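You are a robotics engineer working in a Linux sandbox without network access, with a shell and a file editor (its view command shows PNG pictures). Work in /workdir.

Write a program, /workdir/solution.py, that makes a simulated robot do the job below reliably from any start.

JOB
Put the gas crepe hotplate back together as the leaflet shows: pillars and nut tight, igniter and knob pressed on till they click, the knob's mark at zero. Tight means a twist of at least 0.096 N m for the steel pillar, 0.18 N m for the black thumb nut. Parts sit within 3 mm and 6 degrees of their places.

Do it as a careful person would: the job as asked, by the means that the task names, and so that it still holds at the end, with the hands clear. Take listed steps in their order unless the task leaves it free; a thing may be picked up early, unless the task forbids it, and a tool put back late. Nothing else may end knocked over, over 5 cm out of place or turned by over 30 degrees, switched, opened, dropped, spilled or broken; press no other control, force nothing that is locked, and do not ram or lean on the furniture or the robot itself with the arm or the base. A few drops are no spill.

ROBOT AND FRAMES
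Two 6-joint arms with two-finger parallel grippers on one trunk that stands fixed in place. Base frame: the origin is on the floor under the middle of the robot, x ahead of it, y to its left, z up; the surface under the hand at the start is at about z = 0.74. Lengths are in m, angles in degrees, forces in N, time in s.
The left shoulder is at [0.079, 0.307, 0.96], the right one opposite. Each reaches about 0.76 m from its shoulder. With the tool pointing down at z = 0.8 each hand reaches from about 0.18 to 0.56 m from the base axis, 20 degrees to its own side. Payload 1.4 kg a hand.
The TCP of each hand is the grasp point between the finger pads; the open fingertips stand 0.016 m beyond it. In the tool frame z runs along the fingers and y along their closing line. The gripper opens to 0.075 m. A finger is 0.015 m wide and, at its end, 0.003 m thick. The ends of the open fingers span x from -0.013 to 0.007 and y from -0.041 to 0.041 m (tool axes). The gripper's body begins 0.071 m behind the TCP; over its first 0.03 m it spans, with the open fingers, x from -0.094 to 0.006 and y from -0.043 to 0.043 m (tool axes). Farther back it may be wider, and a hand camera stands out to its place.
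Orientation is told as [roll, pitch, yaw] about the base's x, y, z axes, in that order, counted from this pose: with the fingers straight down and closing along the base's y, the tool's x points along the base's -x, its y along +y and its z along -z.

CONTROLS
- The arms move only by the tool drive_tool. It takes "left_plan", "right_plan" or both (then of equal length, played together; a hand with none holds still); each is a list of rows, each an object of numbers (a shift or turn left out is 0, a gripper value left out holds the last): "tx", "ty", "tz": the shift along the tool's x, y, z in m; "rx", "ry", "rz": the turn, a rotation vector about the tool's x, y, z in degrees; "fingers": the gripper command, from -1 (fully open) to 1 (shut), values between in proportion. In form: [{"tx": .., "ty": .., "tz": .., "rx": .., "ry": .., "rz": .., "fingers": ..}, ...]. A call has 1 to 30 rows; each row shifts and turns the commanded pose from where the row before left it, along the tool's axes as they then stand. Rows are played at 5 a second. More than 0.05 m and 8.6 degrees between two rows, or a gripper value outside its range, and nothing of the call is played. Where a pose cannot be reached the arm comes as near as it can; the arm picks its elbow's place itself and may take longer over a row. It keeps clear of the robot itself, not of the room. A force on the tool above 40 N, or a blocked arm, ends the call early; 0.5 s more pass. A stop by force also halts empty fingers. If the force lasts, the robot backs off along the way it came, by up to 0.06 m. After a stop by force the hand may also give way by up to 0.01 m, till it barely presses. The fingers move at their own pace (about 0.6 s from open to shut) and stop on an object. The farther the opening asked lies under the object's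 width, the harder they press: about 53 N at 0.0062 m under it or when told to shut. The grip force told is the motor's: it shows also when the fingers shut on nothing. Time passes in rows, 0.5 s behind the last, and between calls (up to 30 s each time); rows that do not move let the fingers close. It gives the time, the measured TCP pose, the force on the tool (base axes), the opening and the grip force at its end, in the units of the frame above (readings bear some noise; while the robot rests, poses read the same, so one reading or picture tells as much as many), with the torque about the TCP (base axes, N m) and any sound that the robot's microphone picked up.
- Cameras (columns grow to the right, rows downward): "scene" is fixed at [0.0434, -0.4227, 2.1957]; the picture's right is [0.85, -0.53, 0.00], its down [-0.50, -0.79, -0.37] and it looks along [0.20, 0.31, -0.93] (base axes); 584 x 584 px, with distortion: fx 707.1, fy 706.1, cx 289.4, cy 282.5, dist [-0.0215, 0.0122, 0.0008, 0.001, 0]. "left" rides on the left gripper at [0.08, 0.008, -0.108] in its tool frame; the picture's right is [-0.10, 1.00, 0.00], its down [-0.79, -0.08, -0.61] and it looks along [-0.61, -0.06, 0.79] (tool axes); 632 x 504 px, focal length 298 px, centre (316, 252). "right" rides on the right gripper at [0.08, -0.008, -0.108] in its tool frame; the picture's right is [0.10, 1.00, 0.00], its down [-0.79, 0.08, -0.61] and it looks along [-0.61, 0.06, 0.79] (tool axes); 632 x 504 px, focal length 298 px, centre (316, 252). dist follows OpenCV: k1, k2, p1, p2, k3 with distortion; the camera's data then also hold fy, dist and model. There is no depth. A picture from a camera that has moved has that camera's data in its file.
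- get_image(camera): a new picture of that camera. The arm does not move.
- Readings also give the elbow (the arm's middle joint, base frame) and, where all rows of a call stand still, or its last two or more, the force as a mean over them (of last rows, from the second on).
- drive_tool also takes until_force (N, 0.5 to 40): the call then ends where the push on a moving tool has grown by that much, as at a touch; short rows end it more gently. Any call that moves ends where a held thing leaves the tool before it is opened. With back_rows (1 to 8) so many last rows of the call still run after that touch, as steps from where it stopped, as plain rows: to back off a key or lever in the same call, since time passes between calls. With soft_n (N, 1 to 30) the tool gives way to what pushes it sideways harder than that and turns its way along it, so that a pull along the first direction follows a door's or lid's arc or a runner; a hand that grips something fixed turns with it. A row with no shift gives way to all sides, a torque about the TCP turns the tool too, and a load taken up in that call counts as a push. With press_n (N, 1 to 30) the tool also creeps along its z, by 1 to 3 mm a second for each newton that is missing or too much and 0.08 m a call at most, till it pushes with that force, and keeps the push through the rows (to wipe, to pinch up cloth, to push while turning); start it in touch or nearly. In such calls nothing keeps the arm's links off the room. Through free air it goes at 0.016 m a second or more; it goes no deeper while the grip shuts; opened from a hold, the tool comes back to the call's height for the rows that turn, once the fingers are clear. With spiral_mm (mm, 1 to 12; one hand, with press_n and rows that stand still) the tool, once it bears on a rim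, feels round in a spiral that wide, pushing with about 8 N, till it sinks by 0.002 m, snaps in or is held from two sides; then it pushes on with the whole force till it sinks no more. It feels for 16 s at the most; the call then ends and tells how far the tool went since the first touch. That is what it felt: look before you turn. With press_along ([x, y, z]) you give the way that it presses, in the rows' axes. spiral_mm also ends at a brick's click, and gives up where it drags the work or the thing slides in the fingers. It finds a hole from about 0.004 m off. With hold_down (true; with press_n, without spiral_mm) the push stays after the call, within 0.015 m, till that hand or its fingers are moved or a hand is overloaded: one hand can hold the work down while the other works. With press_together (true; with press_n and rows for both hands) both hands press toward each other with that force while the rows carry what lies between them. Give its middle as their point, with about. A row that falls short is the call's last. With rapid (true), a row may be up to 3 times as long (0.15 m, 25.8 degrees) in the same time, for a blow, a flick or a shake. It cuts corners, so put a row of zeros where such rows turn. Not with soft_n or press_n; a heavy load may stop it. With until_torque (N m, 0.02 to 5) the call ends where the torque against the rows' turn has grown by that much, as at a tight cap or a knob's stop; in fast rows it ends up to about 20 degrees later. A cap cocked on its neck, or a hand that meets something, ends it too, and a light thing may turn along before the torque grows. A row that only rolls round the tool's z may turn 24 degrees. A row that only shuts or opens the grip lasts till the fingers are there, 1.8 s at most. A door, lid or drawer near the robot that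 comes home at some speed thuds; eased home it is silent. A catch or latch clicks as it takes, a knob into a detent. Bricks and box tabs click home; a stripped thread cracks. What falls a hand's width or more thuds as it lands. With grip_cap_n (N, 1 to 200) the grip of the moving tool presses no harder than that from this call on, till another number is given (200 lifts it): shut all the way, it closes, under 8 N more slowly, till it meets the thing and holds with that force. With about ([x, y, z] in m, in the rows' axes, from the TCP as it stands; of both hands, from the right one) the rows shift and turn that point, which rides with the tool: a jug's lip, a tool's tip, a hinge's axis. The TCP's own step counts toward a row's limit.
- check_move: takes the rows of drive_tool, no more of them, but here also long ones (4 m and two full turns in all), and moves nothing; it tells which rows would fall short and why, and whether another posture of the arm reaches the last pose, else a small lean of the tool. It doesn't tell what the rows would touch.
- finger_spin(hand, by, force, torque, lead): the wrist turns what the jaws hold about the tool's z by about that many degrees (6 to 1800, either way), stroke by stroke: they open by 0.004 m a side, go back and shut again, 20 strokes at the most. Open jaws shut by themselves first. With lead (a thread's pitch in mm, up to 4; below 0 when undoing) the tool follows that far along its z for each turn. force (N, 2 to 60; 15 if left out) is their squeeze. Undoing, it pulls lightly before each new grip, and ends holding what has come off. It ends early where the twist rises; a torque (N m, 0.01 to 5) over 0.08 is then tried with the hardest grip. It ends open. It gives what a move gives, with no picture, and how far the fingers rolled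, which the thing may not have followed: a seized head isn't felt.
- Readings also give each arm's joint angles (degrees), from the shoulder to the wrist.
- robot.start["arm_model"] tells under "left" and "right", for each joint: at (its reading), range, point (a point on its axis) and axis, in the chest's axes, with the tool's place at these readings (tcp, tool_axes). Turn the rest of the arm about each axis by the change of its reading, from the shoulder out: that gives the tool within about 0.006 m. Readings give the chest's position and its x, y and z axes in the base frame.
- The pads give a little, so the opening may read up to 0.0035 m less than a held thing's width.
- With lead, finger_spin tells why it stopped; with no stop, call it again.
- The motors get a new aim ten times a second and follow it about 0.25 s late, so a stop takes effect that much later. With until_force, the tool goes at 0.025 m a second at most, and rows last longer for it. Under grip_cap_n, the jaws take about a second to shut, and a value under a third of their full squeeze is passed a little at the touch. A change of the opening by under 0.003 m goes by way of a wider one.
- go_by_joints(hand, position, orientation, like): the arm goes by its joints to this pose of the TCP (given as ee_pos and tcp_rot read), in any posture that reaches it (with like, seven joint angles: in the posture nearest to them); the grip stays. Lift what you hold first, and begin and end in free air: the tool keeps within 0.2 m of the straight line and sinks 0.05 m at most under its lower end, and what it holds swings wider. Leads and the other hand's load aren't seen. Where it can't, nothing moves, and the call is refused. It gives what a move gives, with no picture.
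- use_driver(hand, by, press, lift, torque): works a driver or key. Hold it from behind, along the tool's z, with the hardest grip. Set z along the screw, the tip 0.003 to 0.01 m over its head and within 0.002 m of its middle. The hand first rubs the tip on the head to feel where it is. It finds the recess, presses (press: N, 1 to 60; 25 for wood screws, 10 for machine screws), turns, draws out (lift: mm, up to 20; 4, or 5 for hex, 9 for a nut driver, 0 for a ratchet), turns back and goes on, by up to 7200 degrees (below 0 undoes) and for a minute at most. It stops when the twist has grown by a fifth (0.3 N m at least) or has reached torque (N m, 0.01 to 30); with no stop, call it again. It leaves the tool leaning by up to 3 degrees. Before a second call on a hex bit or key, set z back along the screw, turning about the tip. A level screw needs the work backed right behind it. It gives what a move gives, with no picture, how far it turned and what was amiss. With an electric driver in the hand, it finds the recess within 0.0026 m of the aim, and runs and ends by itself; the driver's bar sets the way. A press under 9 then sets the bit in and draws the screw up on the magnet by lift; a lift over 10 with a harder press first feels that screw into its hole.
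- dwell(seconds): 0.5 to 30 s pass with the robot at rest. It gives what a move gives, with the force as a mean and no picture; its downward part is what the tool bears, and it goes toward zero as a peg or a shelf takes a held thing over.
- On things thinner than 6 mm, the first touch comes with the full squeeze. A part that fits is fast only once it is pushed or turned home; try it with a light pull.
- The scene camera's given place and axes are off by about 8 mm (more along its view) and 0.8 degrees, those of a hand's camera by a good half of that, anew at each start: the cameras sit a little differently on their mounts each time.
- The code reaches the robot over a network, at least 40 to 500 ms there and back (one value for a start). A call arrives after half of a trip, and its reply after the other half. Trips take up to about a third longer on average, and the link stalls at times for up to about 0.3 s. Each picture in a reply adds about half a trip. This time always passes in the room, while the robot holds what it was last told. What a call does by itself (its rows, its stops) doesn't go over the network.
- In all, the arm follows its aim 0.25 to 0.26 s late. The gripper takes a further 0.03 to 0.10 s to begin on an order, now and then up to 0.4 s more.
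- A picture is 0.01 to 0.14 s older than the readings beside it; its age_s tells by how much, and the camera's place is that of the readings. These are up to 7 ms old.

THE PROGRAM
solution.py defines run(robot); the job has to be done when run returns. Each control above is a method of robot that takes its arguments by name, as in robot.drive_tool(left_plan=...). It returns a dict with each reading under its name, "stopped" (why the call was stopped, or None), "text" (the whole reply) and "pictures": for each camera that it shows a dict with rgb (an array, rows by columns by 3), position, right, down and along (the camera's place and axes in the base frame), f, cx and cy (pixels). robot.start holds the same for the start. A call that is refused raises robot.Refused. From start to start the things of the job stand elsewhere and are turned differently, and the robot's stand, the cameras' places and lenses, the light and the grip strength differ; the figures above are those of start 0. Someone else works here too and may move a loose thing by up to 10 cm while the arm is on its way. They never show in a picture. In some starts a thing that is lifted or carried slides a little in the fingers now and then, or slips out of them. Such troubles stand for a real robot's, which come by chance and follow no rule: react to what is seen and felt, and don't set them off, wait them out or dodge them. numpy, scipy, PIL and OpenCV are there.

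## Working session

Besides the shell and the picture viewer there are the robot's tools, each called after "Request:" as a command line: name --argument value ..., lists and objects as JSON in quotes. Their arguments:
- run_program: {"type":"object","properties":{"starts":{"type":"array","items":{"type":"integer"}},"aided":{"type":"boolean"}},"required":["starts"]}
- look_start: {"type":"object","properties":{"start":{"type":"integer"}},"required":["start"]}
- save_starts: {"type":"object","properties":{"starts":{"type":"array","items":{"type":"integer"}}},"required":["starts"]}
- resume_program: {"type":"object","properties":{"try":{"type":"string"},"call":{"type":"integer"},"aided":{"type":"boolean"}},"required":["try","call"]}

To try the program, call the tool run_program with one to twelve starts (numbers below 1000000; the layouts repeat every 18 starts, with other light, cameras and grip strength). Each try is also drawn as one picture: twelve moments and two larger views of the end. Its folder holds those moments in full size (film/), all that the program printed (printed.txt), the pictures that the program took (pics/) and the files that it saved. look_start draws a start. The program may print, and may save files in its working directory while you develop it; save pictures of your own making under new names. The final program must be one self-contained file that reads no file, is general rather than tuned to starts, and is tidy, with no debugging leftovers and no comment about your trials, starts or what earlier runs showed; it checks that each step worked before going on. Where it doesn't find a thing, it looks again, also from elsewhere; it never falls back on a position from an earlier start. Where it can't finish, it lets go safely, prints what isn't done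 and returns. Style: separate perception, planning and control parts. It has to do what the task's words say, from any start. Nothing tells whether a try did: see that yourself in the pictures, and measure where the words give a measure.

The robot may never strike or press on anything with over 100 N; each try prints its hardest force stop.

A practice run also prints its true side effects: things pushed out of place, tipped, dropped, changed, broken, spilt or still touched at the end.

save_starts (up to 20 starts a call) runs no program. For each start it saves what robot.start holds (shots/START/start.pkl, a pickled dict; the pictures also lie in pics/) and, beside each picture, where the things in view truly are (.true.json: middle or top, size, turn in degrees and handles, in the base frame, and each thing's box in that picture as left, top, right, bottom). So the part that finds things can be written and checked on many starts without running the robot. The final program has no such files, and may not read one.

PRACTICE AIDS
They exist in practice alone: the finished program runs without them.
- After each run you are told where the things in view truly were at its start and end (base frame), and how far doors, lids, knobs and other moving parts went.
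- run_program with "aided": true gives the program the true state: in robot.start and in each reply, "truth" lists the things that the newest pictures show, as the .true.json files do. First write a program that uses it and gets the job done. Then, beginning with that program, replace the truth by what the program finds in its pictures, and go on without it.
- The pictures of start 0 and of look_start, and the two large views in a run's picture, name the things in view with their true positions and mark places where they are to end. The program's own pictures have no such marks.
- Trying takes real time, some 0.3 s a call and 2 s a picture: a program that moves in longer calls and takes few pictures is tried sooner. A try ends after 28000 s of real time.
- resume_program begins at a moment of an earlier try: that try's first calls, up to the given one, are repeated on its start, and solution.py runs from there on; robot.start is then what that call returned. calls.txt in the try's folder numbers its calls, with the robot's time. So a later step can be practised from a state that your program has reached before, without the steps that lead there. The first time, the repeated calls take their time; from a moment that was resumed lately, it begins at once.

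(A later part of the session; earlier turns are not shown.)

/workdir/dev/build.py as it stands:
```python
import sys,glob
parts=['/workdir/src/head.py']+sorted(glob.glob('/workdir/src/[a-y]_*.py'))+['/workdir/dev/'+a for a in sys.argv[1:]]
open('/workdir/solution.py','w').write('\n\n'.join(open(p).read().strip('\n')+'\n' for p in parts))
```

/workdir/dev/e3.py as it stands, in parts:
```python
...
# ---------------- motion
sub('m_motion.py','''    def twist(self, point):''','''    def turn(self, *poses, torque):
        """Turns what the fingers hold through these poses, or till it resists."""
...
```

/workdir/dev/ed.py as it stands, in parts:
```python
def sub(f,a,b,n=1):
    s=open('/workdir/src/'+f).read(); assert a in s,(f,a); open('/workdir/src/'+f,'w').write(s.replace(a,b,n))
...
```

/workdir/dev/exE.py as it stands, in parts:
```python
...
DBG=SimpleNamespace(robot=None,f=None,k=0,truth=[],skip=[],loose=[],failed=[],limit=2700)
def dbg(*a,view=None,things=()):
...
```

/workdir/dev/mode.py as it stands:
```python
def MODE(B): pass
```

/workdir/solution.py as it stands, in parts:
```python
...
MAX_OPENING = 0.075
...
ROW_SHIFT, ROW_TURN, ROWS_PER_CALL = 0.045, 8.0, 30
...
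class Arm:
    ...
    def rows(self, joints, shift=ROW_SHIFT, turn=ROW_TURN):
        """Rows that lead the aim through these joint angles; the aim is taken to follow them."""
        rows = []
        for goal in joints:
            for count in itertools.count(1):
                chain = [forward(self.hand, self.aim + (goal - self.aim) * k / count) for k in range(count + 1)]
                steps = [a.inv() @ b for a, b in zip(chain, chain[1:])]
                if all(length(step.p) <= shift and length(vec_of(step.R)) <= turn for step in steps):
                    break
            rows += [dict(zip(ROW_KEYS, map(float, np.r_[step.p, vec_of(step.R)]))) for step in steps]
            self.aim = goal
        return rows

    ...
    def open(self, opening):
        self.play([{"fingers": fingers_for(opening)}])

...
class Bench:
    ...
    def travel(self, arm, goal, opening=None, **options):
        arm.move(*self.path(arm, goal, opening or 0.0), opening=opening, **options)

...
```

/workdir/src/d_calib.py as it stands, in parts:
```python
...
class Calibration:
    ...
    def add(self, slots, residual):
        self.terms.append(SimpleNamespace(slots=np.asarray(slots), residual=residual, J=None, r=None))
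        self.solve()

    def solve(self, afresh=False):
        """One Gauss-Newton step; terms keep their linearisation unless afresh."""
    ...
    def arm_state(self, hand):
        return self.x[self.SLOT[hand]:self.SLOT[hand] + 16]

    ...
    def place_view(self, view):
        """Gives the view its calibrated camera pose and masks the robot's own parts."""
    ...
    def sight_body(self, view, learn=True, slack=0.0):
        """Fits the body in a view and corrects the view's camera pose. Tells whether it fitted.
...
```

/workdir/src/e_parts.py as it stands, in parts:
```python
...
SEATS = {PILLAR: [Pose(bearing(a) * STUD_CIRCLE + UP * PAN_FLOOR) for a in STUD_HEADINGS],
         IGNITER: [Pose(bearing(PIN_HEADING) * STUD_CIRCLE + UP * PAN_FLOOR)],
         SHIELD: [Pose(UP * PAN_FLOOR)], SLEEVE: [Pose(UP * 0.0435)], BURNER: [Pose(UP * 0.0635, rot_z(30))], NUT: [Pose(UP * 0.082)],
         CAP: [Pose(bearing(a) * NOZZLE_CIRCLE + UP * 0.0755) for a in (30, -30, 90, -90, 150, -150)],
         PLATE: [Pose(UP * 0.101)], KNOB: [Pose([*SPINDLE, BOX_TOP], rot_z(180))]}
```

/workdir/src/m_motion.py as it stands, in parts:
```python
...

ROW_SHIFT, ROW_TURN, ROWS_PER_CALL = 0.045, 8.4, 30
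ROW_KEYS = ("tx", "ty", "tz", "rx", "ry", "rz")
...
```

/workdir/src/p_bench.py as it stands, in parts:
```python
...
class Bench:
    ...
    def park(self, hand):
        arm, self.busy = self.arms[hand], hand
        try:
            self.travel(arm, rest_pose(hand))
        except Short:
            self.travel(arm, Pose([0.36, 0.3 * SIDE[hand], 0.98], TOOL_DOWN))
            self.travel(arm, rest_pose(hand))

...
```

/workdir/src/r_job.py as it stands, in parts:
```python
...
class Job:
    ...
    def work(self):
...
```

```bash
cd /workdir; cat src/p_bench.py src/r_job.py
```

```text
# ======================================================================================
# Control: the work bench, its calibration and the survey of the table
# ======================================================================================

# Points that the survey looks at, in the body's frame; y is counted toward the looking hand's side.
SURVEY = [(-0.2, 0.06), (-0.21, 0.2), (-0.23, 0.33), (-0.23, 0.46), (-0.17, 0.52), (-0.13, 0.42), (-0.14, 0.28),
          (0.04, 0.46), (0.2, 0.36), (0.1, 0.24), (0.2, 0.1)]
INVENTORY = [LEAFLET, PLATE, SHIELD, BURNER, BOARD, SLEEVE, KNOB, NUT, IGNITER] + [PILLAR] * 3 + [CAP] * 6
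SURE_MERIT = 0.4


class Bench:
    """The robot with all that it knows of the table."""

    def __init__(self, robot):
        self.robot, self.calibration = robot, Calibration()
        self.arms = {hand: Arm(robot, hand, self.calibration) for hand in HANDS}
        self.things, self.shunned, self.wood, self.border, self.busy = [], [], {}, None, None
        self.body_checked = False

    @property
    def table(self):
        return self.calibration.table

    @property
    def linkages(self):
        return {hand: self.calibration.linkage(hand) for hand in HANDS}

    @property
    def space(self):
        known = self.calibration.body_slot is not None
        return Space(self.table, self.things + ([Thing(BODY, self.calibration.body)] if known else []), self.shunned)

    def take_arm(self, hand):
        """The arm to work with; the other one goes to rest first."""
        if self.busy != hand:
            self.park(OTHER[hand])
            self.busy = hand
        return self.arms[hand]

    def park(self, hand):
        arm, self.busy = self.arms[hand], hand
        try:
            self.travel(arm, rest_pose(hand))
        except Short:
            self.travel(arm, Pose([0.36, 0.3 * SIDE[hand], 0.98], TOOL_DOWN))
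            self.travel(arm, rest_pose(hand))

    def path(self, arm, goal, opening=0.0, grasp=None):
        """A free way for the hand, and what it holds, from where it is to the goal."""
        arm.drift = Pose()
        balls, space = gripper_balls(max(arm.opening, opening)), self.space
        if grasp:
            balls, space = np.r_[balls, load_balls(grasp.thing.kind, grasp.in_tool)], space.without(grasp.thing)
        return plan_path(arm.linkage, arm.pose, within_reach(arm.linkage, goal), space, balls)

    def travel(self, arm, goal, opening=None, **options):
        arm.move(*self.path(arm, goal, opening or 0.0), opening=opening, **options)

    def sight(self, arm, view, held=None, slack=0.0, learn=False):
        """Matches a view with the body, which makes the arm's moves nearby exact. Tells whether it did."""
        clear = view.clear.copy()
        for thing in self.things:
            if thing is held or (thing.seat is not None and thing.kind is not SHIELD):
                thing.blot_out(view)
        matched = self.calibration.sight_body(view, learn, slack) or self.calibration.sight_body(view, False, slack + 3.0)
        if matched:
            arm.drift = view.camera @ (self.calibration.linkage(arm.hand).pose(view.q) @ view.mount).inv()
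        view.clear = clear
        return matched

    def neighbours(self, thing):
        """The things that may hide a part of this one."""
        return [other for other in self.space.things if other is not thing
                and length((other.middle - thing.middle)[:2]) < thing.kind.radius + other.kind.radius + 0.08]

    def look_at(self, hand, target, distance, earlier=None, **wishes):
        """A picture of the target, from another side than the earlier poses, to which it adds its own."""
        earlier = [] if earlier is None else earlier
        pose = plan_look(self.calibration.linkage(hand), target, distance, self.space, earlier, **wishes)
        if pose is None:
            return None
        arm = self.take_arm(hand)
        earlier.append(pose)
        try:
            self.travel(arm, pose, opening=MAX_OPENING, rest=1)
        except Short as short:
            dbg("!! look", short, pose.p)  #DBG
            arm.play([{"fingers": -1.0}, {}])
        return arm.picture()

    def spot_body(self, views):
        for x, y in ((0.45, 0.05), (0.45, -0.1), (0.6, 0.2), (0.6, -0.2), (0.35, 0.3), (0.35, -0.3), (0.65, 0.0)):
            body = find_body(views, self.table)
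            if body is not None:
                return body
            view = self.look_at("left" if y > 0 else "right", np.array([x, y, self.table]), 0.36, floor=0.18)
            views = [view] if view else []
        raise Setback("the hotplate's body was not found")

    def calibrate(self, hand, rough):
        """Views of the body from several sides tell the arm's errors and the body's place."""
        calibration, poses, views, fitted = self.calibration, [], [], 0
        for _ in range(3):
            fresh = [self.look_at(hand, rough.apply([-0.03, 0.0, 0.05]), 0.24, poses, steep=0.3, floor=0.15)
                     for _ in range(2 if views else 5)]
            fresh = [view for view in fresh if view]
            if not views:
                calibration.learn_mount(fresh)
            if calibration.body_slot is None:
                calibration.put_body(find_body(fresh[:2], self.table) or rough, 15, 6)
            for view in fresh:
                fitted += calibration.sight_body(calibration.place_view(view))
                calibration.solve(afresh=True)
            views += fresh
            if fitted >= 4:
                return views
        raise Setback(f"the {hand} camera could not be matched with the hotplate's body")

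    def sweep(self, hand, shift=0.0):
        """Pictures of this hand's half of the table."""
        poses = []
        targets = [self.calibration.body.apply([x + shift, (y - shift) * SIDE[hand], 0.0]) for x, y in SURVEY]
        views = [self.look_at(hand, target, 0.28, poses, steep=2.0, floor=0.15) for target in targets]
        return [view for view in views if view]

    def chart(self, views, middle, reach, known):
        for view in views:
            dye(self.calibration.place_view(view), self.wood[view.hand])
        return Chart(views, self.table, middle, np.array(reach), [Thing(BODY, self.calibration.body), *known], self.border)

    def survey(self):
        """Calibrates both arms and finds all things; it looks again at what is doubtful or missing."""
        first = [View(picture, hand, self.arms[hand].opening) for hand, picture in self.robot.start["pictures"].items() if hand in HANDS]
        rough, views = self.spot_body([self.calibration.place_view(view) for view in first]), []
        for hand in HANDS:
            fresh = self.calibrate(hand, rough)
            rough = self.calibration.body
            fresh += self.sweep(hand)
            self.wood[hand] = wood_tint(fresh)
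            views += fresh
        for shift in (0.04, -0.03, None):
            chart = self.chart(views, rough.p, (0.36, 0.66), [])
            self.things, self.border = chart.find(INVENTORY), chart.border
            doubtful = [thing for thing in self.things if thing.merit < SURE_MERIT and isinstance(thing.kind, Turned)]
            dbg("chart", len(self.things), [thing.kind.name for thing in doubtful].__repr__())  #DBG
            if shift is None or (len(self.things) == len(INVENTORY) and not doubtful):
                break
            for thing in sorted(doubtful, key=lambda thing: thing.middle[1]):
                views += self.close_views(thing.middle, 2)
            if len(self.things) < len(INVENTORY):
                views += [view for hand in HANDS for view in self.sweep(hand, shift)]
        for thing in self.things:
            self.examine(thing)

    def close_views(self, point, count, distance=0.22):
        hand, poses = nearest_hand(point), []
        return [view for view in (self.look_at(hand, point, distance, poses, floor=0.1) for _ in range(count)) if view]

    def examine(self, thing):
        """Looks at a lying part from both ends and from both sides, to learn just how it lies."""
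        if thing.pose.tilt > 45:
            along = unit(thing.pose.R[:, 2] * [1, 1, 0])
            sides = [UP + along, UP * 2 + np.cross(UP, along), UP - along, UP * 2 - np.cross(UP, along)]
            views = [self.look_at(nearest_hand(thing.middle), thing.middle, 0.2, floor=0.04, side=side) for side in sides]
            if any(views):
                thing.pose = orient_thing(thing, [view for view in views if view], self.neighbours(thing)).pose
                for view in filter(None, views): dbg("examine", tru(self, thing), thing.pose.tilt, view=view, things=[thing])  #DBG

    def locate_body(self, hand, shift=3.0, turn=2.0):
        """Measures the body's place anew; it has likely moved by no more than shift mm and turn degrees."""
        calibration, arm = self.calibration, self.arms[hand]
        calibration.loosen_body(shift, turn)
        for _ in range(3):
            poses, views, fitted = [], [], 0
            while len(views) - fitted < 3 and fitted < 3:
                views.append(self.look_at(hand, calibration.body.apply([-0.05, 0.0, 0.05]), 0.24, poses, steep=0.3, floor=0.15))
                fitted += bool(views[-1]) and self.sight(arm, views[-1], learn=True)
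            dbg("body", fitted, len(views), calibration.body.p * 1000, calibration.body.yaw)  #DBG
            if fitted < 2:
                calibration.put_body(self.spot_body([view for view in views if view]), 15, 6)
            for thing in self.things:
                if thing.seat is not None:
                    thing.pose = calibration.body @ thing.seat
            if fitted >= 2:
                self.body_checked = True
                return
            hand = nearest_hand(calibration.body.p)
            arm = self.arms[hand]
        raise Setback("the hotplate's body is not where it was")

    def search(self, kind, spot=None):
        """Looks for a missing thing round the spot where it was last, in ever wider rounds, and then all over the table."""
        views = []
        for reach, shift in [(0.13, None), (0.22, None)] * (spot is not None) + [(None, 0.0), (None, 0.04)]:
            if reach:
                views += self.close_views(np.r_[spot[:2], self.table], 3, 0.16 + reach)
                chart = self.chart(views, spot, [reach + kind.radius] * 2, self.things)
            else:
                views += [view for hand in HANDS for view in self.sweep(hand, shift)]
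                chart = self.chart(views, self.calibration.body.p, (0.36, 0.66), self.things)
            for found in chart.find([kind]):
                dbg("search", kind.name, reach, found.pose.p * 1000, found.pose.tilt, found.merit, tru(self, found))  #DBG
                self.things.append(found)
                self.examine(found)
                return found
        raise Setback(f"a {kind.name} is not to be found")
# ======================================================================================
# The job, step by step as the leaflet lists it
# ======================================================================================

ATTEMPTS = 6

# For parts that have play on their seats: how far off (mm, degrees of tilt, degrees of turn) they may be left.
LEEWAY = {BURNER: (9.0, 9.0, 3.5), PLATE: (2.6, 1.3, 3.5), KNOB: (9.0, 9.0, 4.5)}


class Job:
    def __init__(self, robot):
        self.bench = Bench(robot)
        self.hands, self.part, self.body_slid = Hands(self.bench), None, False

    def choose_leg(self, kind, seat):
        """The next leg of the loose part that is easiest to bring to this seat."""
        bench, body = self.bench, self.bench.calibration.body
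        for _ in range(2):
            loose = [thing for thing in bench.things if thing.kind is kind and thing.seat is None]
            for thing in sorted(loose, key=lambda thing: (thing.setbacks, thing.pose.tilt > 45, length(thing.middle - body.p))):
                leg = Route(bench.linkages, thing, body @ seat, bench.space, bench.border).first_leg()
                if leg:
                    return leg
            bench.things = [thing for thing in bench.things if thing not in loose]
            bench.search(kind, loose[0].middle if loose else None)
        raise Setback(f"no {kind.name} is within reach")

    def carry(self, kind, seat):
        """Takes a loose part to this seat, or to a stop on its way there."""
        hands, leg = self.hands, self.choose_leg(kind, seat)
        thing, arm = leg.thing, self.bench.arms[leg.hand]
        self.part = thing
        dbg("==", kind.name, leg.hand, leg.final, "drag" * leg.hold.drags, "cost %.1f" % leg.cost, "lean %.0f/%.0f" % tuple(angle_between(leg.hold.at(p, leg.yaw).R[:, 2], -UP) for p in (thing.pose, leg.goal)), thing.pose.p * 1000, "" if leg.final else leg.goal.p * 1000)  #DBG
        if leg.hold.drags:
            hands.drag(leg)
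            return
        hands.pick(leg)
        goal = hands.place(leg.goal, leg.final)
        if leg.final and kind in (IGNITER, KNOB):
            hands.click(goal)
        hands.release()
        thing.pose, thing.seat = (goal, seat) if leg.final else (goal, None)
        self.bench.calibration.bare &= not (leg.final and kind is SHIELD)
        if leg.final and kind not in THREADS:
            self.approve(arm, thing)

    def approve(self, arm, thing):
        """Takes a part as fast if it is seen to sit well; else it is to be set anew."""
        seen = self.hands.check(arm, thing)
        shift, tilt, turn = LEEWAY.get(thing.kind, (math.inf,) * 3)
        off = seen.minus(thing.pose)
        thing.fast = length(off[:3]) < shift and length(off[3:5]) < tilt and abs(off[5]) < turn
        if thing.kind in LEEWAY:
            thing.pose = seen if thing.kind is PLATE else Pose(thing.pose.p, rot_z(seen.yaw))
        if not thing.fast:
            thing.seat = None
            raise Setback(f"the {thing.kind.name} sits askew")

    def clear_hand(self):
        """Gets the hand clear after a setback; what it holds is put down on the table."""
        bench, hands = self.bench, self.hands
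        arm, grasp = bench.arms[bench.busy], hands.grasp
        goal = grasp and grasp.firm and grasp.thing.seat is None and plan_put_down(
            arm.linkage, grasp.thing.kind, grasp.in_tool, grasp.hold.opening, bench.space.without(grasp.thing), bench.border)
        if goal:
            hands.place(goal, False)
            hands.release()
            grasp.thing.pose = goal
        elif grasp:
            hands.release()
        else:
            hands.let_go(arm, arm.opening + 0.012 * arm.squeezing)

    def recover(self, trouble):
        """Clears the hand, and looks for the part that has gone astray or else at the body."""
        bench, grasp = self.bench, self.hands.grasp
        if bench.busy is None or not bench.things:
            return
        bench.shunned.append((bench.busy, bench.arms[bench.busy].pose))
        lost = grasp.thing if grasp and not grasp.firm else getattr(trouble, "thing", None)
        if self.part:
            self.part.setbacks += 1
        self.clear_hand()
        if lost not in bench.things or lost.seat is not None:
            bench.locate_body(bench.busy)
        if lost in bench.things and lost.seat is not None:
            self.hands.check(bench.arms[bench.busy], lost)
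        elif lost in bench.things:
            bench.things.remove(lost)
            bench.search(lost.kind, lost.middle).setbacks = lost.setbacks - 1

    def mount(self, kind, seat):
        """Brings a part of this kind to its seat and fastens it."""
        bench, hands = self.bench, self.hands
        for _ in range(5):
            if not any(thing.seat is seat for thing in bench.things):
                self.carry(kind, seat)
        thing = next((thing for thing in bench.things if thing.seat is seat), None)
        if thing is None:
            raise Setback(f"a {kind.name} does not get to its seat")
        if not thing.fast:
            arm = hands.tighten(thing)
            thing.pose = bench.calibration.body @ seat
            self.approve(arm, thing)

    def draw_body_near(self):
        """Slides the body a little nearer if a stud is too far off to screw a pillar on."""
        leg = plan_body_shift(self.bench.linkages, self.bench.calibration.body, self.bench.space)
        if leg and not self.body_slid:
            dbg("== body", leg.hand, leg.cost, (leg.goal.p - leg.thing.pose.p) * 1000)  #DBG
            self.hands.slide_body(leg)
            self.body_slid = True
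            self.bench.locate_body(leg.hand, 3, 3)

    def insist(self, step, *details):
        """Does a step; after a setback it clears up and tries anew."""
        trouble, self.bench.body_checked = None, False
        for _ in range(ATTEMPTS):
            try:
                if trouble:
                    self.recover(trouble)
                return step(*details)
            except Setback as setback:
                dbg("!!", setback)  #DBG
                if _ >= 3: break  #DBG
                trouble = setback
            except Exception:  #DBG
                import traceback; dbg("!! BUG", traceback.format_exc()); break  #DBG
        dbg("!! GIVE UP"); DBG.failed.append(details and details[0].name)  #DBG
        if len(DBG.failed) >= 2 or self.bench.robot.t > DBG.limit: raise Setback("dev stop")  #DBG
        try: self.clear_hand()  #DBG
        except Exception as e: dbg("!! recover", repr(e))  #DBG
        return  #DBG
        raise trouble

    def work(self):
        self.insist(self.bench.survey)
        dev_plan(self)  #DBG
        self.insist(self.draw_body_near)
        for kind, seats in SEATS.items():
            if kind in DBG.skip: continue  #DBG
            for seat in seats:
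                if self.bench.robot.t > DBG.limit: raise Setback("dev time")  #DBG
                self.insist(self.mount, kind, seat)
        self.bench.park(self.bench.busy)
```

```bash
cd /workdir; cat src/q_hand.py
```

```text
# ======================================================================================
# Control: picking up, fitting, pressing and tightening
# ======================================================================================

HOVER = 0.05
WEIGHTS = {PLATE: 7.0, BURNER: 4.0}
SLACK = {PLATE: 2.5, BURNER: 1.5, SHIELD: 0.7}

# For each threaded kind: the least turn (degrees) that it needs, and the twist (N m) that it is given.
THREADS = {PILLAR: (1000, 0.108), NUT: (2000, 0.2)}
THREAD_GRIP = 42

# How a part may shift in the fingers: as they close, when it slides, and when it lies still.
CLOSING, SLIDING, RESTING = np.array([(2, 0.7, 0.3, 1, 1, 1), (1.5, 0.7, 3, 1.5, 4, 1.5), (0.5, 0.4, 0.4, 0.7, 1.2, 0.7)])


class Astray(Setback):
    """A thing is not where it was thought to be."""

    def __init__(self, thing):
        super().__init__(f"a {thing.kind.name} is not where it was")
        self.thing = thing


class Grasp:
    """A part in a hand."""

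    def __init__(self, arm, leg):
        self.arm, self.thing, self.hold, self.yaw = arm, leg.thing, leg.hold, leg.yaw
        seen, meant = arm.pose.inv() @ self.thing.pose, self.hold.at(Pose(), self.yaw)
        self.anchor = self.in_tool = seen.shifted([0.0, -(seen @ meant).p[1], 0.0])
        self.sighted = False

    @property
    def pose(self):
        return self.arm.pose @ self.in_tool

    @property
    def firm(self):
        return -0.0042 < self.arm.opening - self.hold.width < 0.003

    def tool_for(self, pose):
        return pose @ self.in_tool.inv()

    def refit(self, view, spread=SLIDING, others=()):
        """Measures how the part lies in the fingers; a spread's axes are across, along the closing line, and up."""
        tool, kind = view.camera @ view.mount.inv(), self.thing.kind
        across = unit(np.cross(tool.R[:, 1], UP))
        pivot = Pose(tool.apply([-0.003, 0.0, 0.01]), np.c_[across, tool.R[:, 1], np.cross(across, tool.R[:, 1])])
        before, play = Thing(kind, tool @ self.anchor), [1, 1, 1, 2, 1, 3] if kind in SLACK else 1
        still = fit_thing(before, [view], RESTING * play, (5, 3, 2), others, pivot)
        moved = seek_thing(before, view, spread * play, others, pivot)
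        slid = spread is CLOSING or moved[1] > still[1] + 0.12
        after, share, count = moved if slid else still
        dbg("in hand", "%.2f|%.2f/%d" % (still[1], moved[1], count), (pivot.inv() @ after.pose).minus(pivot.inv() @ before.pose), "SLID" * (slid and spread is not CLOSING), view=view, things=[after])  #DBG
        if share > 0.35:
            self.in_tool = tool.inv() @ after.pose
            self.anchor = self.in_tool if slid else self.anchor
        self.thing.pose = tool @ self.in_tool


class Hands:
    """The skills by which parts are moved and fastened."""

    def __init__(self, bench):
        self.bench, self.grasp = bench, None

    def watch(self, arm, thing, reaches=(6, 4, 2)):
        """Fits a thing in a new picture; tells how far (mm) from its last place it is."""
        view, spread = arm.picture(), (6, 6, 0.7, 1.5, 1.5, 10) if thing.pose.tilt > 45 else (6, 6, 0.3, 0.2, 0.2, 4)
        if thing.seat is not None:
            matched = self.bench.sight(arm, view)
            dbg("sight", matched, (arm.drift @ thing.pose).minus(thing.pose))  #DBG
            if matched:
                return 0.0
            spread = (2, 2, 0.3, 0.2, 0.2, 2)
        fitted, share, count = fit_thing(thing, [view], spread, reaches, self.bench.neighbours(thing))
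        shift = fitted.pose.minus(thing.pose)
        dbg("watch", "%.2f/%d" % (share, count), shift, tru(self.bench, fitted), view=view, things=[fitted])  #DBG
        if share < 0.35 or count < 10:
            raise Astray(thing)
        thing.pose = levelled(fitted.pose)
        return length(shift[:3])

    def reach_round(self, hand, thing, hold, yaw):
        """Brings the open fingers round a thing, once two pictures agree on where it is."""
        arm, way = self.bench.take_arm(hand), hold.way_out(thing.pose, yaw)

        def above(height):
            tool = hold.at(thing.pose, yaw)
            return within_reach(arm.linkage, tool.shifted(way * height), tool if height < 0.035 else None)

        opening = max(hold.opening, 0.03 * hold.drags)
        arm.settle(*self.bench.path(arm, above(HOVER + 0.01), opening), opening=opening, tries=1)
        self.watch(arm, thing, (14, 9, 5, 3, 2))
        for _ in range(3):
            arm.settle(above(HOVER - 0.01), tries=2, within=2.0)
            if self.watch(arm, thing) < 2.5:
                break
        else:
            raise Astray(thing)
        if hold.drags:
            arm.grip(10)
        arm.settle(*[above(height) for height in np.linspace(HOVER - 0.018, 0.0, 5)], tries=3, shake=0.8, within=1.2)
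        dbg("down", arm.pose.minus(above(0.0)), "q", arm.q)  #DBG
        if length(arm.pose.p - above(0.0).p) > 0.005:
            raise Setback(f"the fingers do not get round a {thing.kind.name}")
        return arm

    def take_hold(self, leg):
        arm = self.reach_round(leg.hand, leg.thing, leg.hold, leg.yaw)
        grasp = self.grasp = Grasp(arm, leg)
        arm.grip(leg.hold.force)
        dbg("grip", "%.1f" % (arm.opening * 1000), arm.reply[arm.hand + "_gripper_force"])  #DBG
        if not grasp.firm:
            raise Astray(leg.thing)
        return grasp, arm

    def pick(self, leg):
        thing, (grasp, arm) = leg.thing, self.take_hold(leg)
        grasp.refit(arm.picture(), CLOSING, self.bench.neighbours(thing))
        thing.seat, start = None, arm.pose
        if thing.kind in WEIGHTS:
            for share in (0.5, 1.0):
                arm.load = (UP * WEIGHTS[thing.kind] * share, grasp.in_tool.p)
                arm.move(start.raised(0.007 * share), shift=0.003, turn=0.7, rest=1)
        arm.move(*column(arm.linkage, start, start.p[2] + 0.03, 0.008), shift=0.01)
        dbg("lifted", arm.pose.minus(start.raised(0.03)), arm.reply[arm.hand + "_wrist_force"])  #DBG

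    def let_go(self, arm, opening, way=UP):
        """Opens the fingers and draws them off the part."""
        arm.relax()
        arm.open(opening)
        self.grasp, start = None, arm.pose
        arm.creep(*[within_reach(arm.linkage, start.shifted(way * height), start if height < 0.04 else None)
                    for height in np.linspace(0.006, HOVER + 0.005, 9)], rest=1)

    def release(self):
        grasp = self.grasp
        grasp.thing.pose = grasp.pose
        self.let_go(grasp.arm, grasp.hold.opening, grasp.hold.way_out(grasp.pose, grasp.yaw))

    def drag(self, leg):
        """Draws a far part nearer under the flat of the fingers."""
        thing, shift = leg.thing, leg.goal.p - leg.thing.pose.p
        arm = self.reach_round(leg.hand, thing, leg.hold, leg.yaw)
        start = leg.hold.at(thing.pose, leg.yaw).raised(-0.002)
        arm.load = (-UP * (3.0 + 1.5 * WEIGHTS.get(thing.kind, 0.0)), [-0.003, 0.0, 0.016])
        arm.creep(*[start] * 4)
        dbg("drag from", arm.pose.minus(start), arm.reply[arm.hand + "_wrist_force"])  #DBG
        dbg("pic", view=arm.picture(), things=[thing])  #DBG
        arm.creep(*[start.shifted(shift * share) for share in np.linspace(0, 1, 24)], shake=0.4)
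        dbg("drag to", arm.pose.minus(start), shift * 1000, arm.reply[arm.hand + "_wrist_force"])  #DBG
        thing.pose = thing.pose.shifted((arm.pose.p - start.p) * [1, 1, 0])
        dbg("pic", view=arm.picture(), things=[thing])  #DBG
        arm.load, end = None, start.shifted(shift)
        arm.creep(*[end.raised(height) for height in np.linspace(0.0, HOVER, 9)])

    def slide_body(self, leg):
        """Pulls the body by its post, ever harder, till it has come the way."""
        shift = leg.goal.p - leg.thing.pose.p
        grasp, arm = self.take_hold(leg)
        start, come = arm.pose, 0.0
        for force in np.arange(3.0, 24.0, 1.5):
            arm.load = (unit(shift) * force, [-0.003, 0.0, 0.008])
            arm.creep(*[start.shifted(shift * share) for share in np.linspace(come, min(come + 0.4, 1.0), 6)], shake=0.4)
            come = (arm.pose.p - start.p) @ shift / (shift @ shift)
            dbg("slide", force, "%.2f" % come, arm.pose.minus(start), arm.reply[arm.hand + "_wrist_force"])  #DBG
            if come > 0.93:
                break
        arm.relax()
        shift = (arm.pose.p - start.p) * [1, 1, 0]
        self.bench.calibration.put_body(self.bench.calibration.body.shifted(shift), 3, 3)
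        self.let_go(arm, leg.hold.opening + 0.01)

    def aim_at(self, goal, seated):
        """Looks how the part lies in the fingers and, over the body, where its seat truly is."""
        grasp, bench = self.grasp, self.bench
        if not grasp.firm:
            raise Astray(grasp.thing)
        view = grasp.arm.picture()
        grasp.refit(view)
        if seated:
            matched = bench.sight(grasp.arm, view, grasp.thing, SLACK.get(grasp.thing.kind, 0.0))
            grasp.sighted |= matched
            dbg("sight", matched, "drift", (grasp.arm.drift @ goal).minus(goal), "part", grasp.pose.minus(goal), tru(bench, Thing(grasp.thing.kind, grasp.pose)))  #DBG
            if grasp.thing.kind is CAP:
                goal = self.on_burner(view, goal)
        return goal

    def on_burner(self, view, goal):
        """A cap's seat, moved to the nearest nozzle of the burner as the view shows it."""
        burner = next((thing for thing in self.bench.things if thing.kind is BURNER and thing.seat is not None), None)
        if burner is None: return goal  #DBG
        fitted, share, count = fit_thing(burner, [view], (1, 1, 0.2, 0.3, 0.3, 2), (5, 3, 2), self.bench.neighbours(burner))
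        dbg("burner", "%.2f/%d" % (share, count), fitted.pose.minus(burner.pose), view=view, things=[fitted])  #DBG
        nozzle = min((fitted if share > 0.3 else burner).pose.apply(NOZZLES), key=lambda point: length(point - goal.p))
        return Pose([*nozzle[:2], goal.p[2]], goal.R)

    def lower(self, goal, height):
        """Lowers the part in stages toward this height over the goal, while it follows. Returns its height."""
        grasp = self.grasp
        aimed = grasp.pose.p[2] - goal.p[2]
        while True:
            start, aimed = aimed, max(height, aimed - 0.01)
            steps = np.linspace(start, aimed, 2 + int(abs(start - aimed) / 0.002))[1:]
            grasp.arm.creep(*[grasp.tool_for(goal.raised(z)) for z in steps])
            reached = grasp.pose.p[2] - goal.p[2]
            dbg("lower %.1f" % (aimed * 1000), grasp.pose.minus(goal), grasp.arm.sounds)  #DBG
            if aimed <= height or reached > aimed + 0.008:
                return reached

    def feel_on(self, goal, enough):
        """Lowers the part onto its peg; where it lands on top, it is dabbed about till it sinks. Tells whether it did."""
        grasp, hunt, aim, lag = self.grasp, Hunt(), np.zeros(3), np.zeros(3)
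        level = self.lower(goal, enough - 0.011)
        for _ in range(10):
            if level < enough:
                return True
            landed = (grasp.pose.p - goal.p) * [1, 1, 0]
            lag += 0.5 * (np.clip(landed - aim, -0.003, 0.003) - lag)
            aim = hunt.next_after(landed) - lag
            trial = goal.shifted(aim)
            grasp.arm.creep(*[grasp.tool_for(trial.raised(level + z / 1000)) for z in (5, 5, 4, 4, 3, 1, -1, -3, -5, -8)], shake=0.7)
            reached = grasp.pose.p[2] - goal.p[2]
            dbg("dab", aim[:2] * 1000, grasp.pose.minus(goal), grasp.arm.sounds)  #DBG
            if reached < level - 0.0015:
                level = self.lower(trial, enough - 0.011)
        return level < enough

    def place(self, goal, seated):
        """Carries the held part over its goal and lowers it till it sits."""
        grasp = self.grasp
        arm, (peg, enough) = grasp.arm, FITS[grasp.thing.kind] if seated else (0.0, 0.0)
        arm.settle(*self.bench.path(arm, grasp.tool_for(goal.raised(peg + 0.026)), grasp=grasp), tries=1, shift=0.03)
        goal, arm.sounds = self.aim_at(goal, seated), ""
        for _ in range(3):
            arm.settle(within_reach(arm.linkage, grasp.tool_for(goal.raised(peg + 0.007))), tries=2, within=1.5)
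            goal = self.aim_at(goal, seated)
            if seated and not grasp.sighted and not self.bench.body_checked and grasp.thing.kind not in (PLATE, KNOB):
                raise Setback("the hotplate's body is not seen where it was")
            arm.settle(grasp.tool_for(goal.raised(peg + 0.004)), within=0.9, shake=0.9)
            dbg("over", grasp.pose.minus(goal), "q", arm.q)  #DBG
            if self.feel_on(goal, enough) if seated else self.lower(goal, -0.006) < 0.008:
                grasp.thing.pose = grasp.pose
                return goal
            heights = np.arange(grasp.pose.p[2] - goal.p[2], peg + 0.008, 0.003)
            arm.creep(*[grasp.tool_for(goal.raised(z)) for z in [*heights, peg + 0.008]])
        raise Setback(f"a {grasp.thing.kind.name} does not go on")

    def click(self, goal):
        """Presses the held part home, ever harder, till it is heard to click."""
        grasp, arm = self.grasp, self.grasp.arm

        def clicked():
            return "snap" in arm.sounds or "click" in arm.sounds

        for force in (2, 4, 6, 9, 12, 15, 19):
            if clicked():
                break
            arm.load = (-UP * force, grasp.in_tool.p)
            arm.creep(*[grasp.tool_for(goal.raised(-0.002))] * 4)
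            dbg("press", force, grasp.pose.minus(goal), arm.sounds)  #DBG
        if not clicked():
            raise Setback(f"a {grasp.thing.kind.name} does not click home")

    def tighten(self, thing):
        """Screws a part down stroke by stroke, till it resists the full twist at once."""
        space, (needed, tight) = self.bench.space.without(thing), THREADS[thing.kind]
        thing.pose = self.bench.calibration.body @ thing.seat.raised(0.0012)
        plans = {hand: plan_stroke(linkage, thing.kind, thing.pose, space) for hand, linkage in self.bench.linkages.items()}
        hand = max(HANDS, key=lambda hand: plans[hand][0] if plans[hand] else -math.inf)
        if not plans[hand]:
            raise Setback(f"a {thing.kind.name} cannot be turned")
        _, hold, first, last = plans[hand]
        dbg("strokes", hand, first, last, angle_between(hold.tool.R[:, 2], -UP))  #DBG
        arm = self.reach_round(hand, thing, hold, first)
        stroke = [hold.at(thing.pose, yaw) for yaw in np.linspace(first, last, 2 + int((first - last) / 8.2))]

        arm.grip(THREAD_GRIP)
        resisted, limit = 0, thing.screwed + 1.6 * needed
        while thing.screwed < limit:
            if abs(arm.opening - hold.width) > 0.004:
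                raise Astray(thing)
            stopped = arm.turn(*stroke[1:], torque=tight)
            reached = int(np.argmin([length(vec_of(pose.R.T @ arm.pose.R)) for pose in stroke]))
            turned = reached * (first - last) / (len(stroke) - 1)
            thing.screwed += turned
            resisted = resisted * (turned < 50) + 1 if stopped else 0
            dbg("stroke", "%.0f" % thing.screwed, stopped, "%.2f" % arm.twist(thing.pose.p), arm.pose.minus(stroke[reached]), "%.1f" % (arm.opening * 1000), arm.reply[hand + "_gripper_force"], arm.sounds, tru(self.bench, thing)[-4:])  #DBG
            if resisted >= (2 if thing.screwed > needed else 5):
                self.let_go(arm, hold.opening)
                return arm
            firmer = 6 * max(0.0, 1 + (thing.screwed - needed) / 200)
            arm.regrip(*stroke[reached::-1], opening=hold.opening, force=THREAD_GRIP + firmer)
        raise Setback(f"a {thing.kind.name} does not get tight")

    def check(self, arm, thing):
        """Where a part that was put on its seat is, seen from the hand that left it or else from elsewhere."""
        bench, poses, best = self.bench, [], (thing, 0.0)
        spread = (2, 2, 2, 1.5, 1.5, 4) if thing.kind is PLATE else (0.7, 0.7, 1.2, 0.5, 0.5, 5)
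        for attempt in range(3):
            if attempt or thing.kind is PLATE:
                target = bench.calibration.body.apply([-0.09, 0.0, 0.07]) if thing.kind is PLATE else thing.middle
                view = bench.look_at(arm.hand, target, 0.22, poses, floor=0.15)
            else:
                view = arm.picture()
            matched = view and bench.sight(arm, view)
            if view:
                fitted, share, count = seek_thing(thing, view, np.array(spread), bench.neighbours(thing))
                dbg("check", matched, "%.2f/%d" % (share, count), fitted.pose.minus(thing.pose), tru(bench, fitted), view=view, things=[fitted])  #DBG
                best = max(best, (fitted, share * (count >= 10) * (1.0 if matched else 0.6)), key=lambda fit: fit[1])
            if best[1] > 0.45:
                break
        if best[1] < 0.2:
            dbg("!! not seen")  #DBG
            thing.seat = None
            raise Astray(thing)
        return best[0].pose
```

```bash
cd /workdir; cat dev/ed.py; cat > /tmp/e1.py <<'E'
from ed import *
sub('m_motion','ROW_SHIFT, ROW_TURN, ROWS_PER_CALL = 0.045, 8.4, 30','ROW_SHIFT, ROW_TURN, ROW_JOINT, ROWS_PER_CALL = 0.045, 8.4, 10.0, 30')
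sub('m_motion','for count in itertools.count(1):','for count in itertools.count(1 + int(np.abs(goal - self.aim).max() / ROW_JOINT)):')
sub('p_bench','self.travel(arm, pose, opening=MAX_OPENING, rest=1)','self.travel(arm, pose, opening=MAX_OPENING, rest=2)')
E
cd dev && PYTHONPATH=. python3 /tmp/e1.py; cd ..; python3 dev/build.py rec.py exE.py mode.py; python3 -m pyflakes solution.py 2>&1 | head; python3 -c "import ast;ast.parse(open('solution.py').read())"; cat src/d_calib.py
```

```text
def sub(f,a,b,n=1):
    s=open('/workdir/src/'+f).read(); assert a in s,(f,a); open('/workdir/src/'+f,'w').write(s.replace(a,b,n))
def cut(f,a,b,new):
    """replace from marker a up to (not including) marker b (None: end of file)"""
    s=open('/workdir/src/'+f).read(); i=s.index(a); j=len(s) if b is None else s.index(b,i+1); open('/workdir/src/'+f,'w').write(s[:i]+new+s[j:])
python3.13: No module named pyflakes
# ======================================================================================
# Perception: calibration of arms and cameras, and the pose of the hotplate's body
# ======================================================================================

NOMINAL_TABLE = 0.74
ARM_SPREAD = [0.7, 0.4, 0.5, 2.2, 2.2, 2.5, 6.0, 3.0, 0.2, 0.2]
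MOUNT_SPREAD = [4.0, 3.0, 5.0, 0.4, 0.4, 0.3]
PICTURE_SPREAD = np.array([0.55, 0.6, 0.4, 0.11, 0.11, 0.12])


class Calibration:
    """Least-squares estimate of each arm's errors and camera mount, of the table's
    height, and of the body's place. The body gets new unknowns whenever it may have moved.
    Lengths in the state are in mm, angles in degrees."""

    SLOT = {"left": 0, "right": 16}
    TABLE = 32

    def __init__(self):
        self.x = np.zeros(33)
        self.terms = []
        self.covariance = None
        self.body_slot = None
        self.bare = True
        spread = np.r_[ARM_SPREAD, MOUNT_SPREAD, ARM_SPREAD, MOUNT_SPREAD, 2.0]
        self.add(np.arange(33), lambda x: x / spread)

    def add(self, slots, residual):
        self.terms.append(SimpleNamespace(slots=np.asarray(slots), residual=residual, J=None, r=None))
        self.solve()

    def solve(self, afresh=False):
        """One Gauss-Newton step; terms keep their linearisation unless afresh."""
        H, b = np.zeros((len(self.x),) * 2), np.zeros(len(self.x))
        for term in self.terms:
            x = self.x[term.slots]
            if term.J is None or afresh:
                r = term.residual(x)
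                term.J = np.stack([(term.residual(x + d) - r) / 0.01 for d in np.eye(len(x)) * 0.01], 1)
                term.r = r - term.J @ x
            H[np.ix_(term.slots, term.slots)] += term.J.T @ term.J
            b[term.slots] += term.J.T @ term.r
        self.covariance = np.linalg.inv(H)
        self.x = -self.covariance @ b

    def arm_state(self, hand):
        return self.x[self.SLOT[hand]:self.SLOT[hand] + 16]

    def linkage(self, hand, drift=Pose()):
        return Linkage(hand, self.arm_state(hand)[:10], drift)

    def mount(self, hand):
        return MOUNT[hand].nudged(self.arm_state(hand)[10:])

    @property
    def table(self):
        return NOMINAL_TABLE + self.x[self.TABLE] / 1000

    @staticmethod
    def body_pose(table, place):
        return Pose([place[0] / 1000, place[1] / 1000, NOMINAL_TABLE + table / 1000], rot_z(place[2]))

    @property
    def body(self):
        return self.body_pose(self.x[self.TABLE], self.x[self.body_slot:self.body_slot + 3])

    def put_body(self, pose, shift, turn):
        """The body now stands near this pose, within shift mm and turn degrees."""
        mean = np.array([pose.p[0] * 1000, pose.p[1] * 1000, pose.yaw])
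        self.body_slot = len(self.x)
        self.x = np.r_[self.x, mean]
        self.add(self.body_slot + np.arange(3), lambda x: (x - mean) / [shift, shift, turn])

    def loosen_body(self, shift, turn):
        """The body may have been nudged by about shift mm and turn degrees."""
        old, self.body_slot = self.body_slot, len(self.x)
        self.x = np.r_[self.x, self.x[old:old + 3]]
        self.add(np.r_[old:old + 3, self.body_slot:self.body_slot + 3],
                 lambda x: (x[3:] - x[:3]) / [shift, shift, turn])

    def place_view(self, view):
        """Gives the view its calibrated camera pose and masks the robot's own parts."""
        view.mount = self.mount(view.hand)
        view.camera = self.linkage(view.hand).pose(view.q) @ view.mount
        view.clear[:] = 1
        cover_gripper(view, view.mount)
        cover_deck(view)
        return view

    def learn_mount(self, views):
        """Measures where the camera sits from the fingers' outline in views of one empty hand."""
        hand = views[0].hand
        for view in views:
            view.clear[:] = 1
        sights = [(view, lambda eye, w=view.opening: finger_outline(w), lambda x: MOUNT[hand].nudged(x).inv())
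                  for view in views]
        guesses = [[x, y, z, 0, 0, 0] for x, y, z in itertools.product((-4, 4), (-3, 3), (-6, 6))]
        fits = [fit_edges(sights[:2], guess, 0, MOUNT_SPREAD, (16, 10, 6, 4, 2)) for guess in guesses]
        x, information, agree, count = fit_edges(sights, max(fits, key=lambda f: f[2])[0], 0, MOUNT_SPREAD, (4, 3, 2))
        if agree > 0.6 * count:
            weights = self.weights(information, np.array([0.6, 0.4, 0.6, 0.3, 0.3, 0.2]))
            self.add(self.SLOT[hand] + np.arange(10, 16), lambda mount: weights @ (mount - x))
        for view in views:
            self.place_view(view)
        return agree > 0.6 * count

    @staticmethod
    def weights(information, noise):
        covariance = np.linalg.inv(information + np.eye(6) * 1e-4) + np.diag(noise ** 2)
        return np.linalg.cholesky(np.linalg.inv(covariance)).T

    def view_slots(self, hand):
        return np.r_[self.SLOT[hand]:self.SLOT[hand] + 16, self.TABLE, self.body_slot:self.body_slot + 3]

    def camera_on_body(self, hand, q, x):
        """The camera in the body's frame, drawn back to the stated TCP so that turns pivot there."""
        camera = Linkage(hand, x[:10]).pose(q) @ MOUNT[hand].nudged(x[10:16])
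        return self.body_pose(x[16], x[17:]).inv() @ camera @ MOUNT[hand].inv()

    def expectation(self, view):
        """Where the view's camera should be on the body, and the covariance of that."""
        slots = self.view_slots(view.hand)
        x = self.x[slots]
        expected = self.camera_on_body(view.hand, view.q, x)
        J = np.stack([self.camera_on_body(view.hand, view.q, x + d).minus(expected) / 0.01
                      for d in np.eye(len(x)) * 0.01], 1)
        return expected, J @ self.covariance[np.ix_(slots, slots)] @ J.T + np.diag(PICTURE_SPREAD ** 2)

    def sight_body(self, view, learn=True, slack=0.0):
        """Fits the body in a view and corrects the view's camera pose. Tells whether it fitted.

        Slack is an extra uncertainty, in mm and half as many degrees, as under a load."""
        hand = view.hand
        expected, covariance = self.expectation(view)
        root = np.linalg.cholesky(covariance + np.diag([1, 1, 1, 0.25, 0.25, 0.25]) * slack ** 2)

        def place(z):
            return (expected.nudged(root @ z) @ MOUNT[hand]).inv()

        def pan(eye):
            return pan_outline(eye, self.bare)

        def whole(eye):
            return pan(eye) + box_outline(eye)

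        z, unit_spread = np.zeros(6), np.full(6, 1.5)
        rim = rim_outline().points[::10]
        doubt = max(np.abs(view.pixels(place(d).apply(rim)) - view.pixels(place(z).apply(rim))).mean() for d in np.eye(6))
        if doubt > 2.0:
            z = self.search_body(view, place, pan, doubt)
        z, information, agree, count = fit_edges([(view, whole, place)], z, 0, unit_spread, (4, 3, 2, 2), 0.5)
        if agree < max(25 if self.bare else 13, 0.45 * count) or length(z) > 7:
            return False
        measured = expected.nudged(root @ z)
        if learn:
            inverse_root = np.linalg.inv(root)
            weights = self.weights(inverse_root.T @ information @ inverse_root, PICTURE_SPREAD)
            q = view.q
            self.add(self.view_slots(hand), lambda x: weights @ self.camera_on_body(hand, q, x).minus(measured))
        view.camera = self.body @ measured @ MOUNT[hand]
        return True

    @staticmethod
    def search_body(view, place, pan, doubt):
        """A wide search: first the round pan, then its turn from the red box."""
        guesses = np.random.default_rng(0).normal(size=(int(np.clip(doubt ** 2 * 6, 100, 2500)), 6)) * 1.3
        eye = place(np.zeros(6)).inv().p
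        width = 4 if doubt > 6 else 2
        scores = placement_scores(view, pan(eye) + box_outline(eye), [place(z) for z in guesses], width)
        reaches = (12, 8, 5, 3) if doubt > 6 else (6, 4, 3)
        fits = [fit_edges([(view, pan, place)], guesses[i], 0, np.full(6, 1.5), reaches) for i in np.argsort(-scores)[:4]]
        z, information = max(fits, key=lambda f: f[2] - 0.2 * f[0] @ f[0])[:2]
        loosest = np.linalg.eigh(information)[1][:, 0]
        turns = [z + loosest * (t - z @ loosest) for t in np.linspace(-4, 4, 81)]
        box = box_outline(place(z).inv().p)
        scores = placement_scores(view, box, [place(t) for t in turns], 1.5) - np.linspace(-4, 4, 81) ** 2 * 0.004
        return turns[int(np.argmax(scores))]
Traceback (most recent call last):
  File "/tmp/e1.py", line 2, in <module>
    sub('m_motion','ROW_SHIFT, ROW_TURN, ROWS_PER_CALL = 0.045, 8.4, 30','ROW_SHIFT, ROW_TURN, ROW_JOINT, ROWS_PER_CALL = 0.045, 8.4, 10.0, 30')
    ~~~^^^^^^^^^^^^^^^^^^^^^^^^^^^^^^^^^^^^^^^^^^^^^^^^^^^^^^^^^^^^^^^^^^^^^^^^^^^^^^^^^^^^^^^^^^^^^^^^^^^^^^^^^^^^^^^^^^^^^^^^^^^^^^^^^^^^^^^^^
  File "/workdir/dev/ed.py", line 2, in sub
    s=open('/workdir/src/'+f).read(); assert a in s,(f,a); open('/workdir/src/'+f,'w').write(s.replace(a,b,n))
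      ~~~~^^^^^^^^^^^^^^^^^^^
FileNotFoundError: [Errno 2] No such file or directory: '/workdir/src/m_motion'
```

```bash
cd /workdir; cat > /tmp/e1.py <<'E'
from ed import *
sub('m_motion.py','ROW_SHIFT, ROW_TURN, ROWS_PER_CALL = 0.045, 8.4, 30','ROW_SHIFT, ROW_TURN, ROW_JOINT, ROWS_PER_CALL = 0.045, 8.4, 10.0, 30')
sub('m_motion.py','for count in itertools.count(1):','for count in itertools.count(1 + int(np.abs(goal - self.aim).max() / ROW_JOINT)):')
sub('p_bench.py','self.travel(arm, pose, opening=MAX_OPENING, rest=1)','self.travel(arm, pose, opening=MAX_OPENING, rest=2)')
sub('p_bench.py','calibration, poses, views, fitted = self.calibration, [], [], 0','calibration, poses, views, unmatched = self.calibration, [], [], []')
sub('p_bench.py','''            for view in fresh:
                fitted += calibration.sight_body(calibration.place_view(view))
                calibration.solve(afresh=True)
            views += fresh
            if fitted >= 4:
''','''            views, unmatched = views + fresh, unmatched + fresh
            for view in unmatched * 2:
                if view in unmatched and calibration.sight_body(calibration.place_view(view)):
                    unmatched.remove(view)
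                    calibration.solve(afresh=True)
            dbg("calibrate", hand, len(views), len(unmatched), calibration.arm_state(hand))  #DBG
            if len(views) - len(unmatched) >= 4:
''')
sub('d_calib.py','2.2, 2.2, 2.5, 6.0, 3.0','2.4, 2.4, 2.5, 7.0, 3.0')
E
cd dev && PYTHONPATH=. python3 /tmp/e1.py; cd ..
cat > dev/names.py <<'E'
"""undefined globals, unused globals, and attribute names that are never defined"""
import ast,symtable,builtins,sys,re
src=open(sys.argv[1] if len(sys.argv)>1 else '/workdir/solution.py').read()
top=symtable.symtable(src,'s','exec'); G={s.get_name() for s in top.get_symbols() if s.is_assigned() or s.is_imported() or s.is_namespace()}
used=set()
def walk(t):
    for s in t.get_symbols():
        if s.is_referenced() and (s.is_global() or t is top):
            used.add(s.get_name())
            if s.get_name() not in G and not hasattr(builtins,s.get_name()): print('undefined',s.get_name(),'in',t.get_name())
        if t.get_type()=='function' and s.is_local() and not s.is_referenced() and not s.is_parameter() and not s.get_name().startswith(('_','.')) and not any(s.get_name() in [x.get_name() for x in c.get_symbols() if x.is_free()] for c in t.get_children()): print('unused local',s.get_name(),'in',t.get_name())
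    for c in t.get_children(): walk(c)
walk(top); print('unused globals',sorted(G-used-{'run'}))
tree=ast.parse(src); defs={n.name for n in ast.walk(tree) if isinstance(n,ast.FunctionDef)}
st={n.attr for n in ast.walk(tree) if isinstance(n,ast.Attribute) and isinstance(n.ctx,ast.Store)}|{k.arg for n in ast.walk(tree) if isinstance(n,ast.Call) for k in n.keywords}|{t.id for c in ast.walk(tree) if isinstance(c,ast.ClassDef) for a in c.body if isinstance(a,ast.Assign) for t in ast.walk(a) if isinstance(t,ast.Name)}
ld={n.attr for n in ast.walk(tree) if isinstance(n,ast.Attribute) and isinstance(n.ctx,ast.Load) and not (isinstance(n.value,ast.Name) and n.value.id in('np','cv2','math','itertools','os','pickle','functools','heapq'))}
print('attrs not defined here',sorted(ld-defs-st))
meth={n.name for c in ast.walk(tree) if isinstance(c,ast.ClassDef) for n in c.body if isinstance(n,ast.FunctionDef) and not n.name.startswith('__')}
print('unused methods',sorted(meth-ld)); print('stored, never read',sorted({n.attr for n in ast.walk(tree) if isinstance(n,ast.Attribute) and isinstance(n.ctx,ast.Store)}-ld))
E
python3 dev/build.py rec.py exE.py mode.py; python3 dev/names.py
```

```text
unused local n in rod
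unused local s in cover_gripper
unused local y in cover_gripper
unused local reaches in search_body
unused local loosest in search_body
unused local count in lathe_outline
unused local along in hidden_by
unused local rods in handles_outline
unused local local in distance
unused local outline in fit_thing
unused local lying in stances
unused local paint in find
unused local height in holds_of
unused local walls in holds_of
unused local top in drags_of
unused local here in strain
unused local linkage in joints
unused local dither in settle
unused local poses in calibrate
unused local poses in sweep
unused local shift in search
unused local start in let_go
unused local end in drag
unused local grasp in slide_body
unused local space in tighten
unused globals ['NOZZLE_CIRCLE', 'PIN_TOP', 'STUD_TOP', 'drags_of', 'holds_of', 'stated_mount', 'turn_onto']
attrs not defined here ['T', '__dict__', '__repr__', 'any', 'append', 'astype', 'cholesky', 'copy', 'count', 'default_rng', 'drive_tool', 'eigh', 'format_exc', 'fromkeys', 'get', 'get_image', 'items', 'join', 'max', 'mean', 'min', 'norm', 'pop', 'ravel', 'reduce', 'remove', 'reshape', 'sort', 'split', 'sum', 'svd', 'time', 'tolist', 'transpose', 'update', 'values']
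unused methods ['blend']
stored, never read ['kept']
```

```bash
cd /workdir; cat >> src/r_job.py <<'E'

    def give_up(self, trouble):
        """Lets go safely and tells what is left to do."""
        for step in (self.clear_hand, lambda: self.bench.park(self.bench.busy)):
            try:
                if self.bench.busy:
                    step()
            except Setback as setback:
                print(f"While clearing up: {setback}.")
        done = [thing.kind for thing in self.bench.things if thing.seat is not None and thing.fast]
        left = [f"{len(seats) - done.count(kind)} x {kind.name}" for kind, seats in SEATS.items() if done.count(kind) < len(seats)]
        print(f"Not finished, because {trouble}. Still to be fitted: {', '.join(left) or 'nothing'}.")


def run(robot):
    job = Job(robot)
    try:
        job.work()
        print("The hotplate is put together.")
    except Setback as trouble:
        job.give_up(trouble)
E
python3 dev/build.py rec.py exE.py mode.py; python3 dev/names.py | grep undefined; grep -n "class Thing" -A22 src/*.py | head -40
```

```text
src/e_parts.py:196:class Thing:
src/e_parts.py-197-    """A thing of some kind at a pose in the base frame."""
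src/e_parts.py-198-
src/e_parts.py-199-    def __init__(self, kind, pose):
src/e_parts.py-200-        self.kind, self.pose = kind, pose
src/e_parts.py-201-        self.seat, self.fast, self.screwed, self.setbacks = None, False, 0.0, 0
src/e_parts.py-202-
src/e_parts.py-203-    @property
src/e_parts.py-204-    def middle(self):
src/e_parts.py-205-        return self.pose.apply(UP * self.kind.height / 2)
src/e_parts.py-206-
src/e_parts.py-207-    def distance(self, points):
src/e_parts.py-208-        local = self.pose.inv().apply(points)
src/e_parts.py-209-        return np.min([solid.distance(local) for solid in self.kind.solids], 0)
src/e_parts.py-210-
src/e_parts.py-211-    def blot_out(self, view):
src/e_parts.py-212-        """Marks the thing's place in a view as hidden."""
src/e_parts.py-213-        for solid in self.kind.solids:
src/e_parts.py-214-            corners = (view.camera.inv() @ self.pose).apply(solid.corners)
src/e_parts.py-215-            if corners[:, 2].min() > 0.01:
src/e_parts.py-216-                view.cover(corners, 3)
src/e_parts.py-217-
src/e_parts.py-218-    def reversed(self):
```

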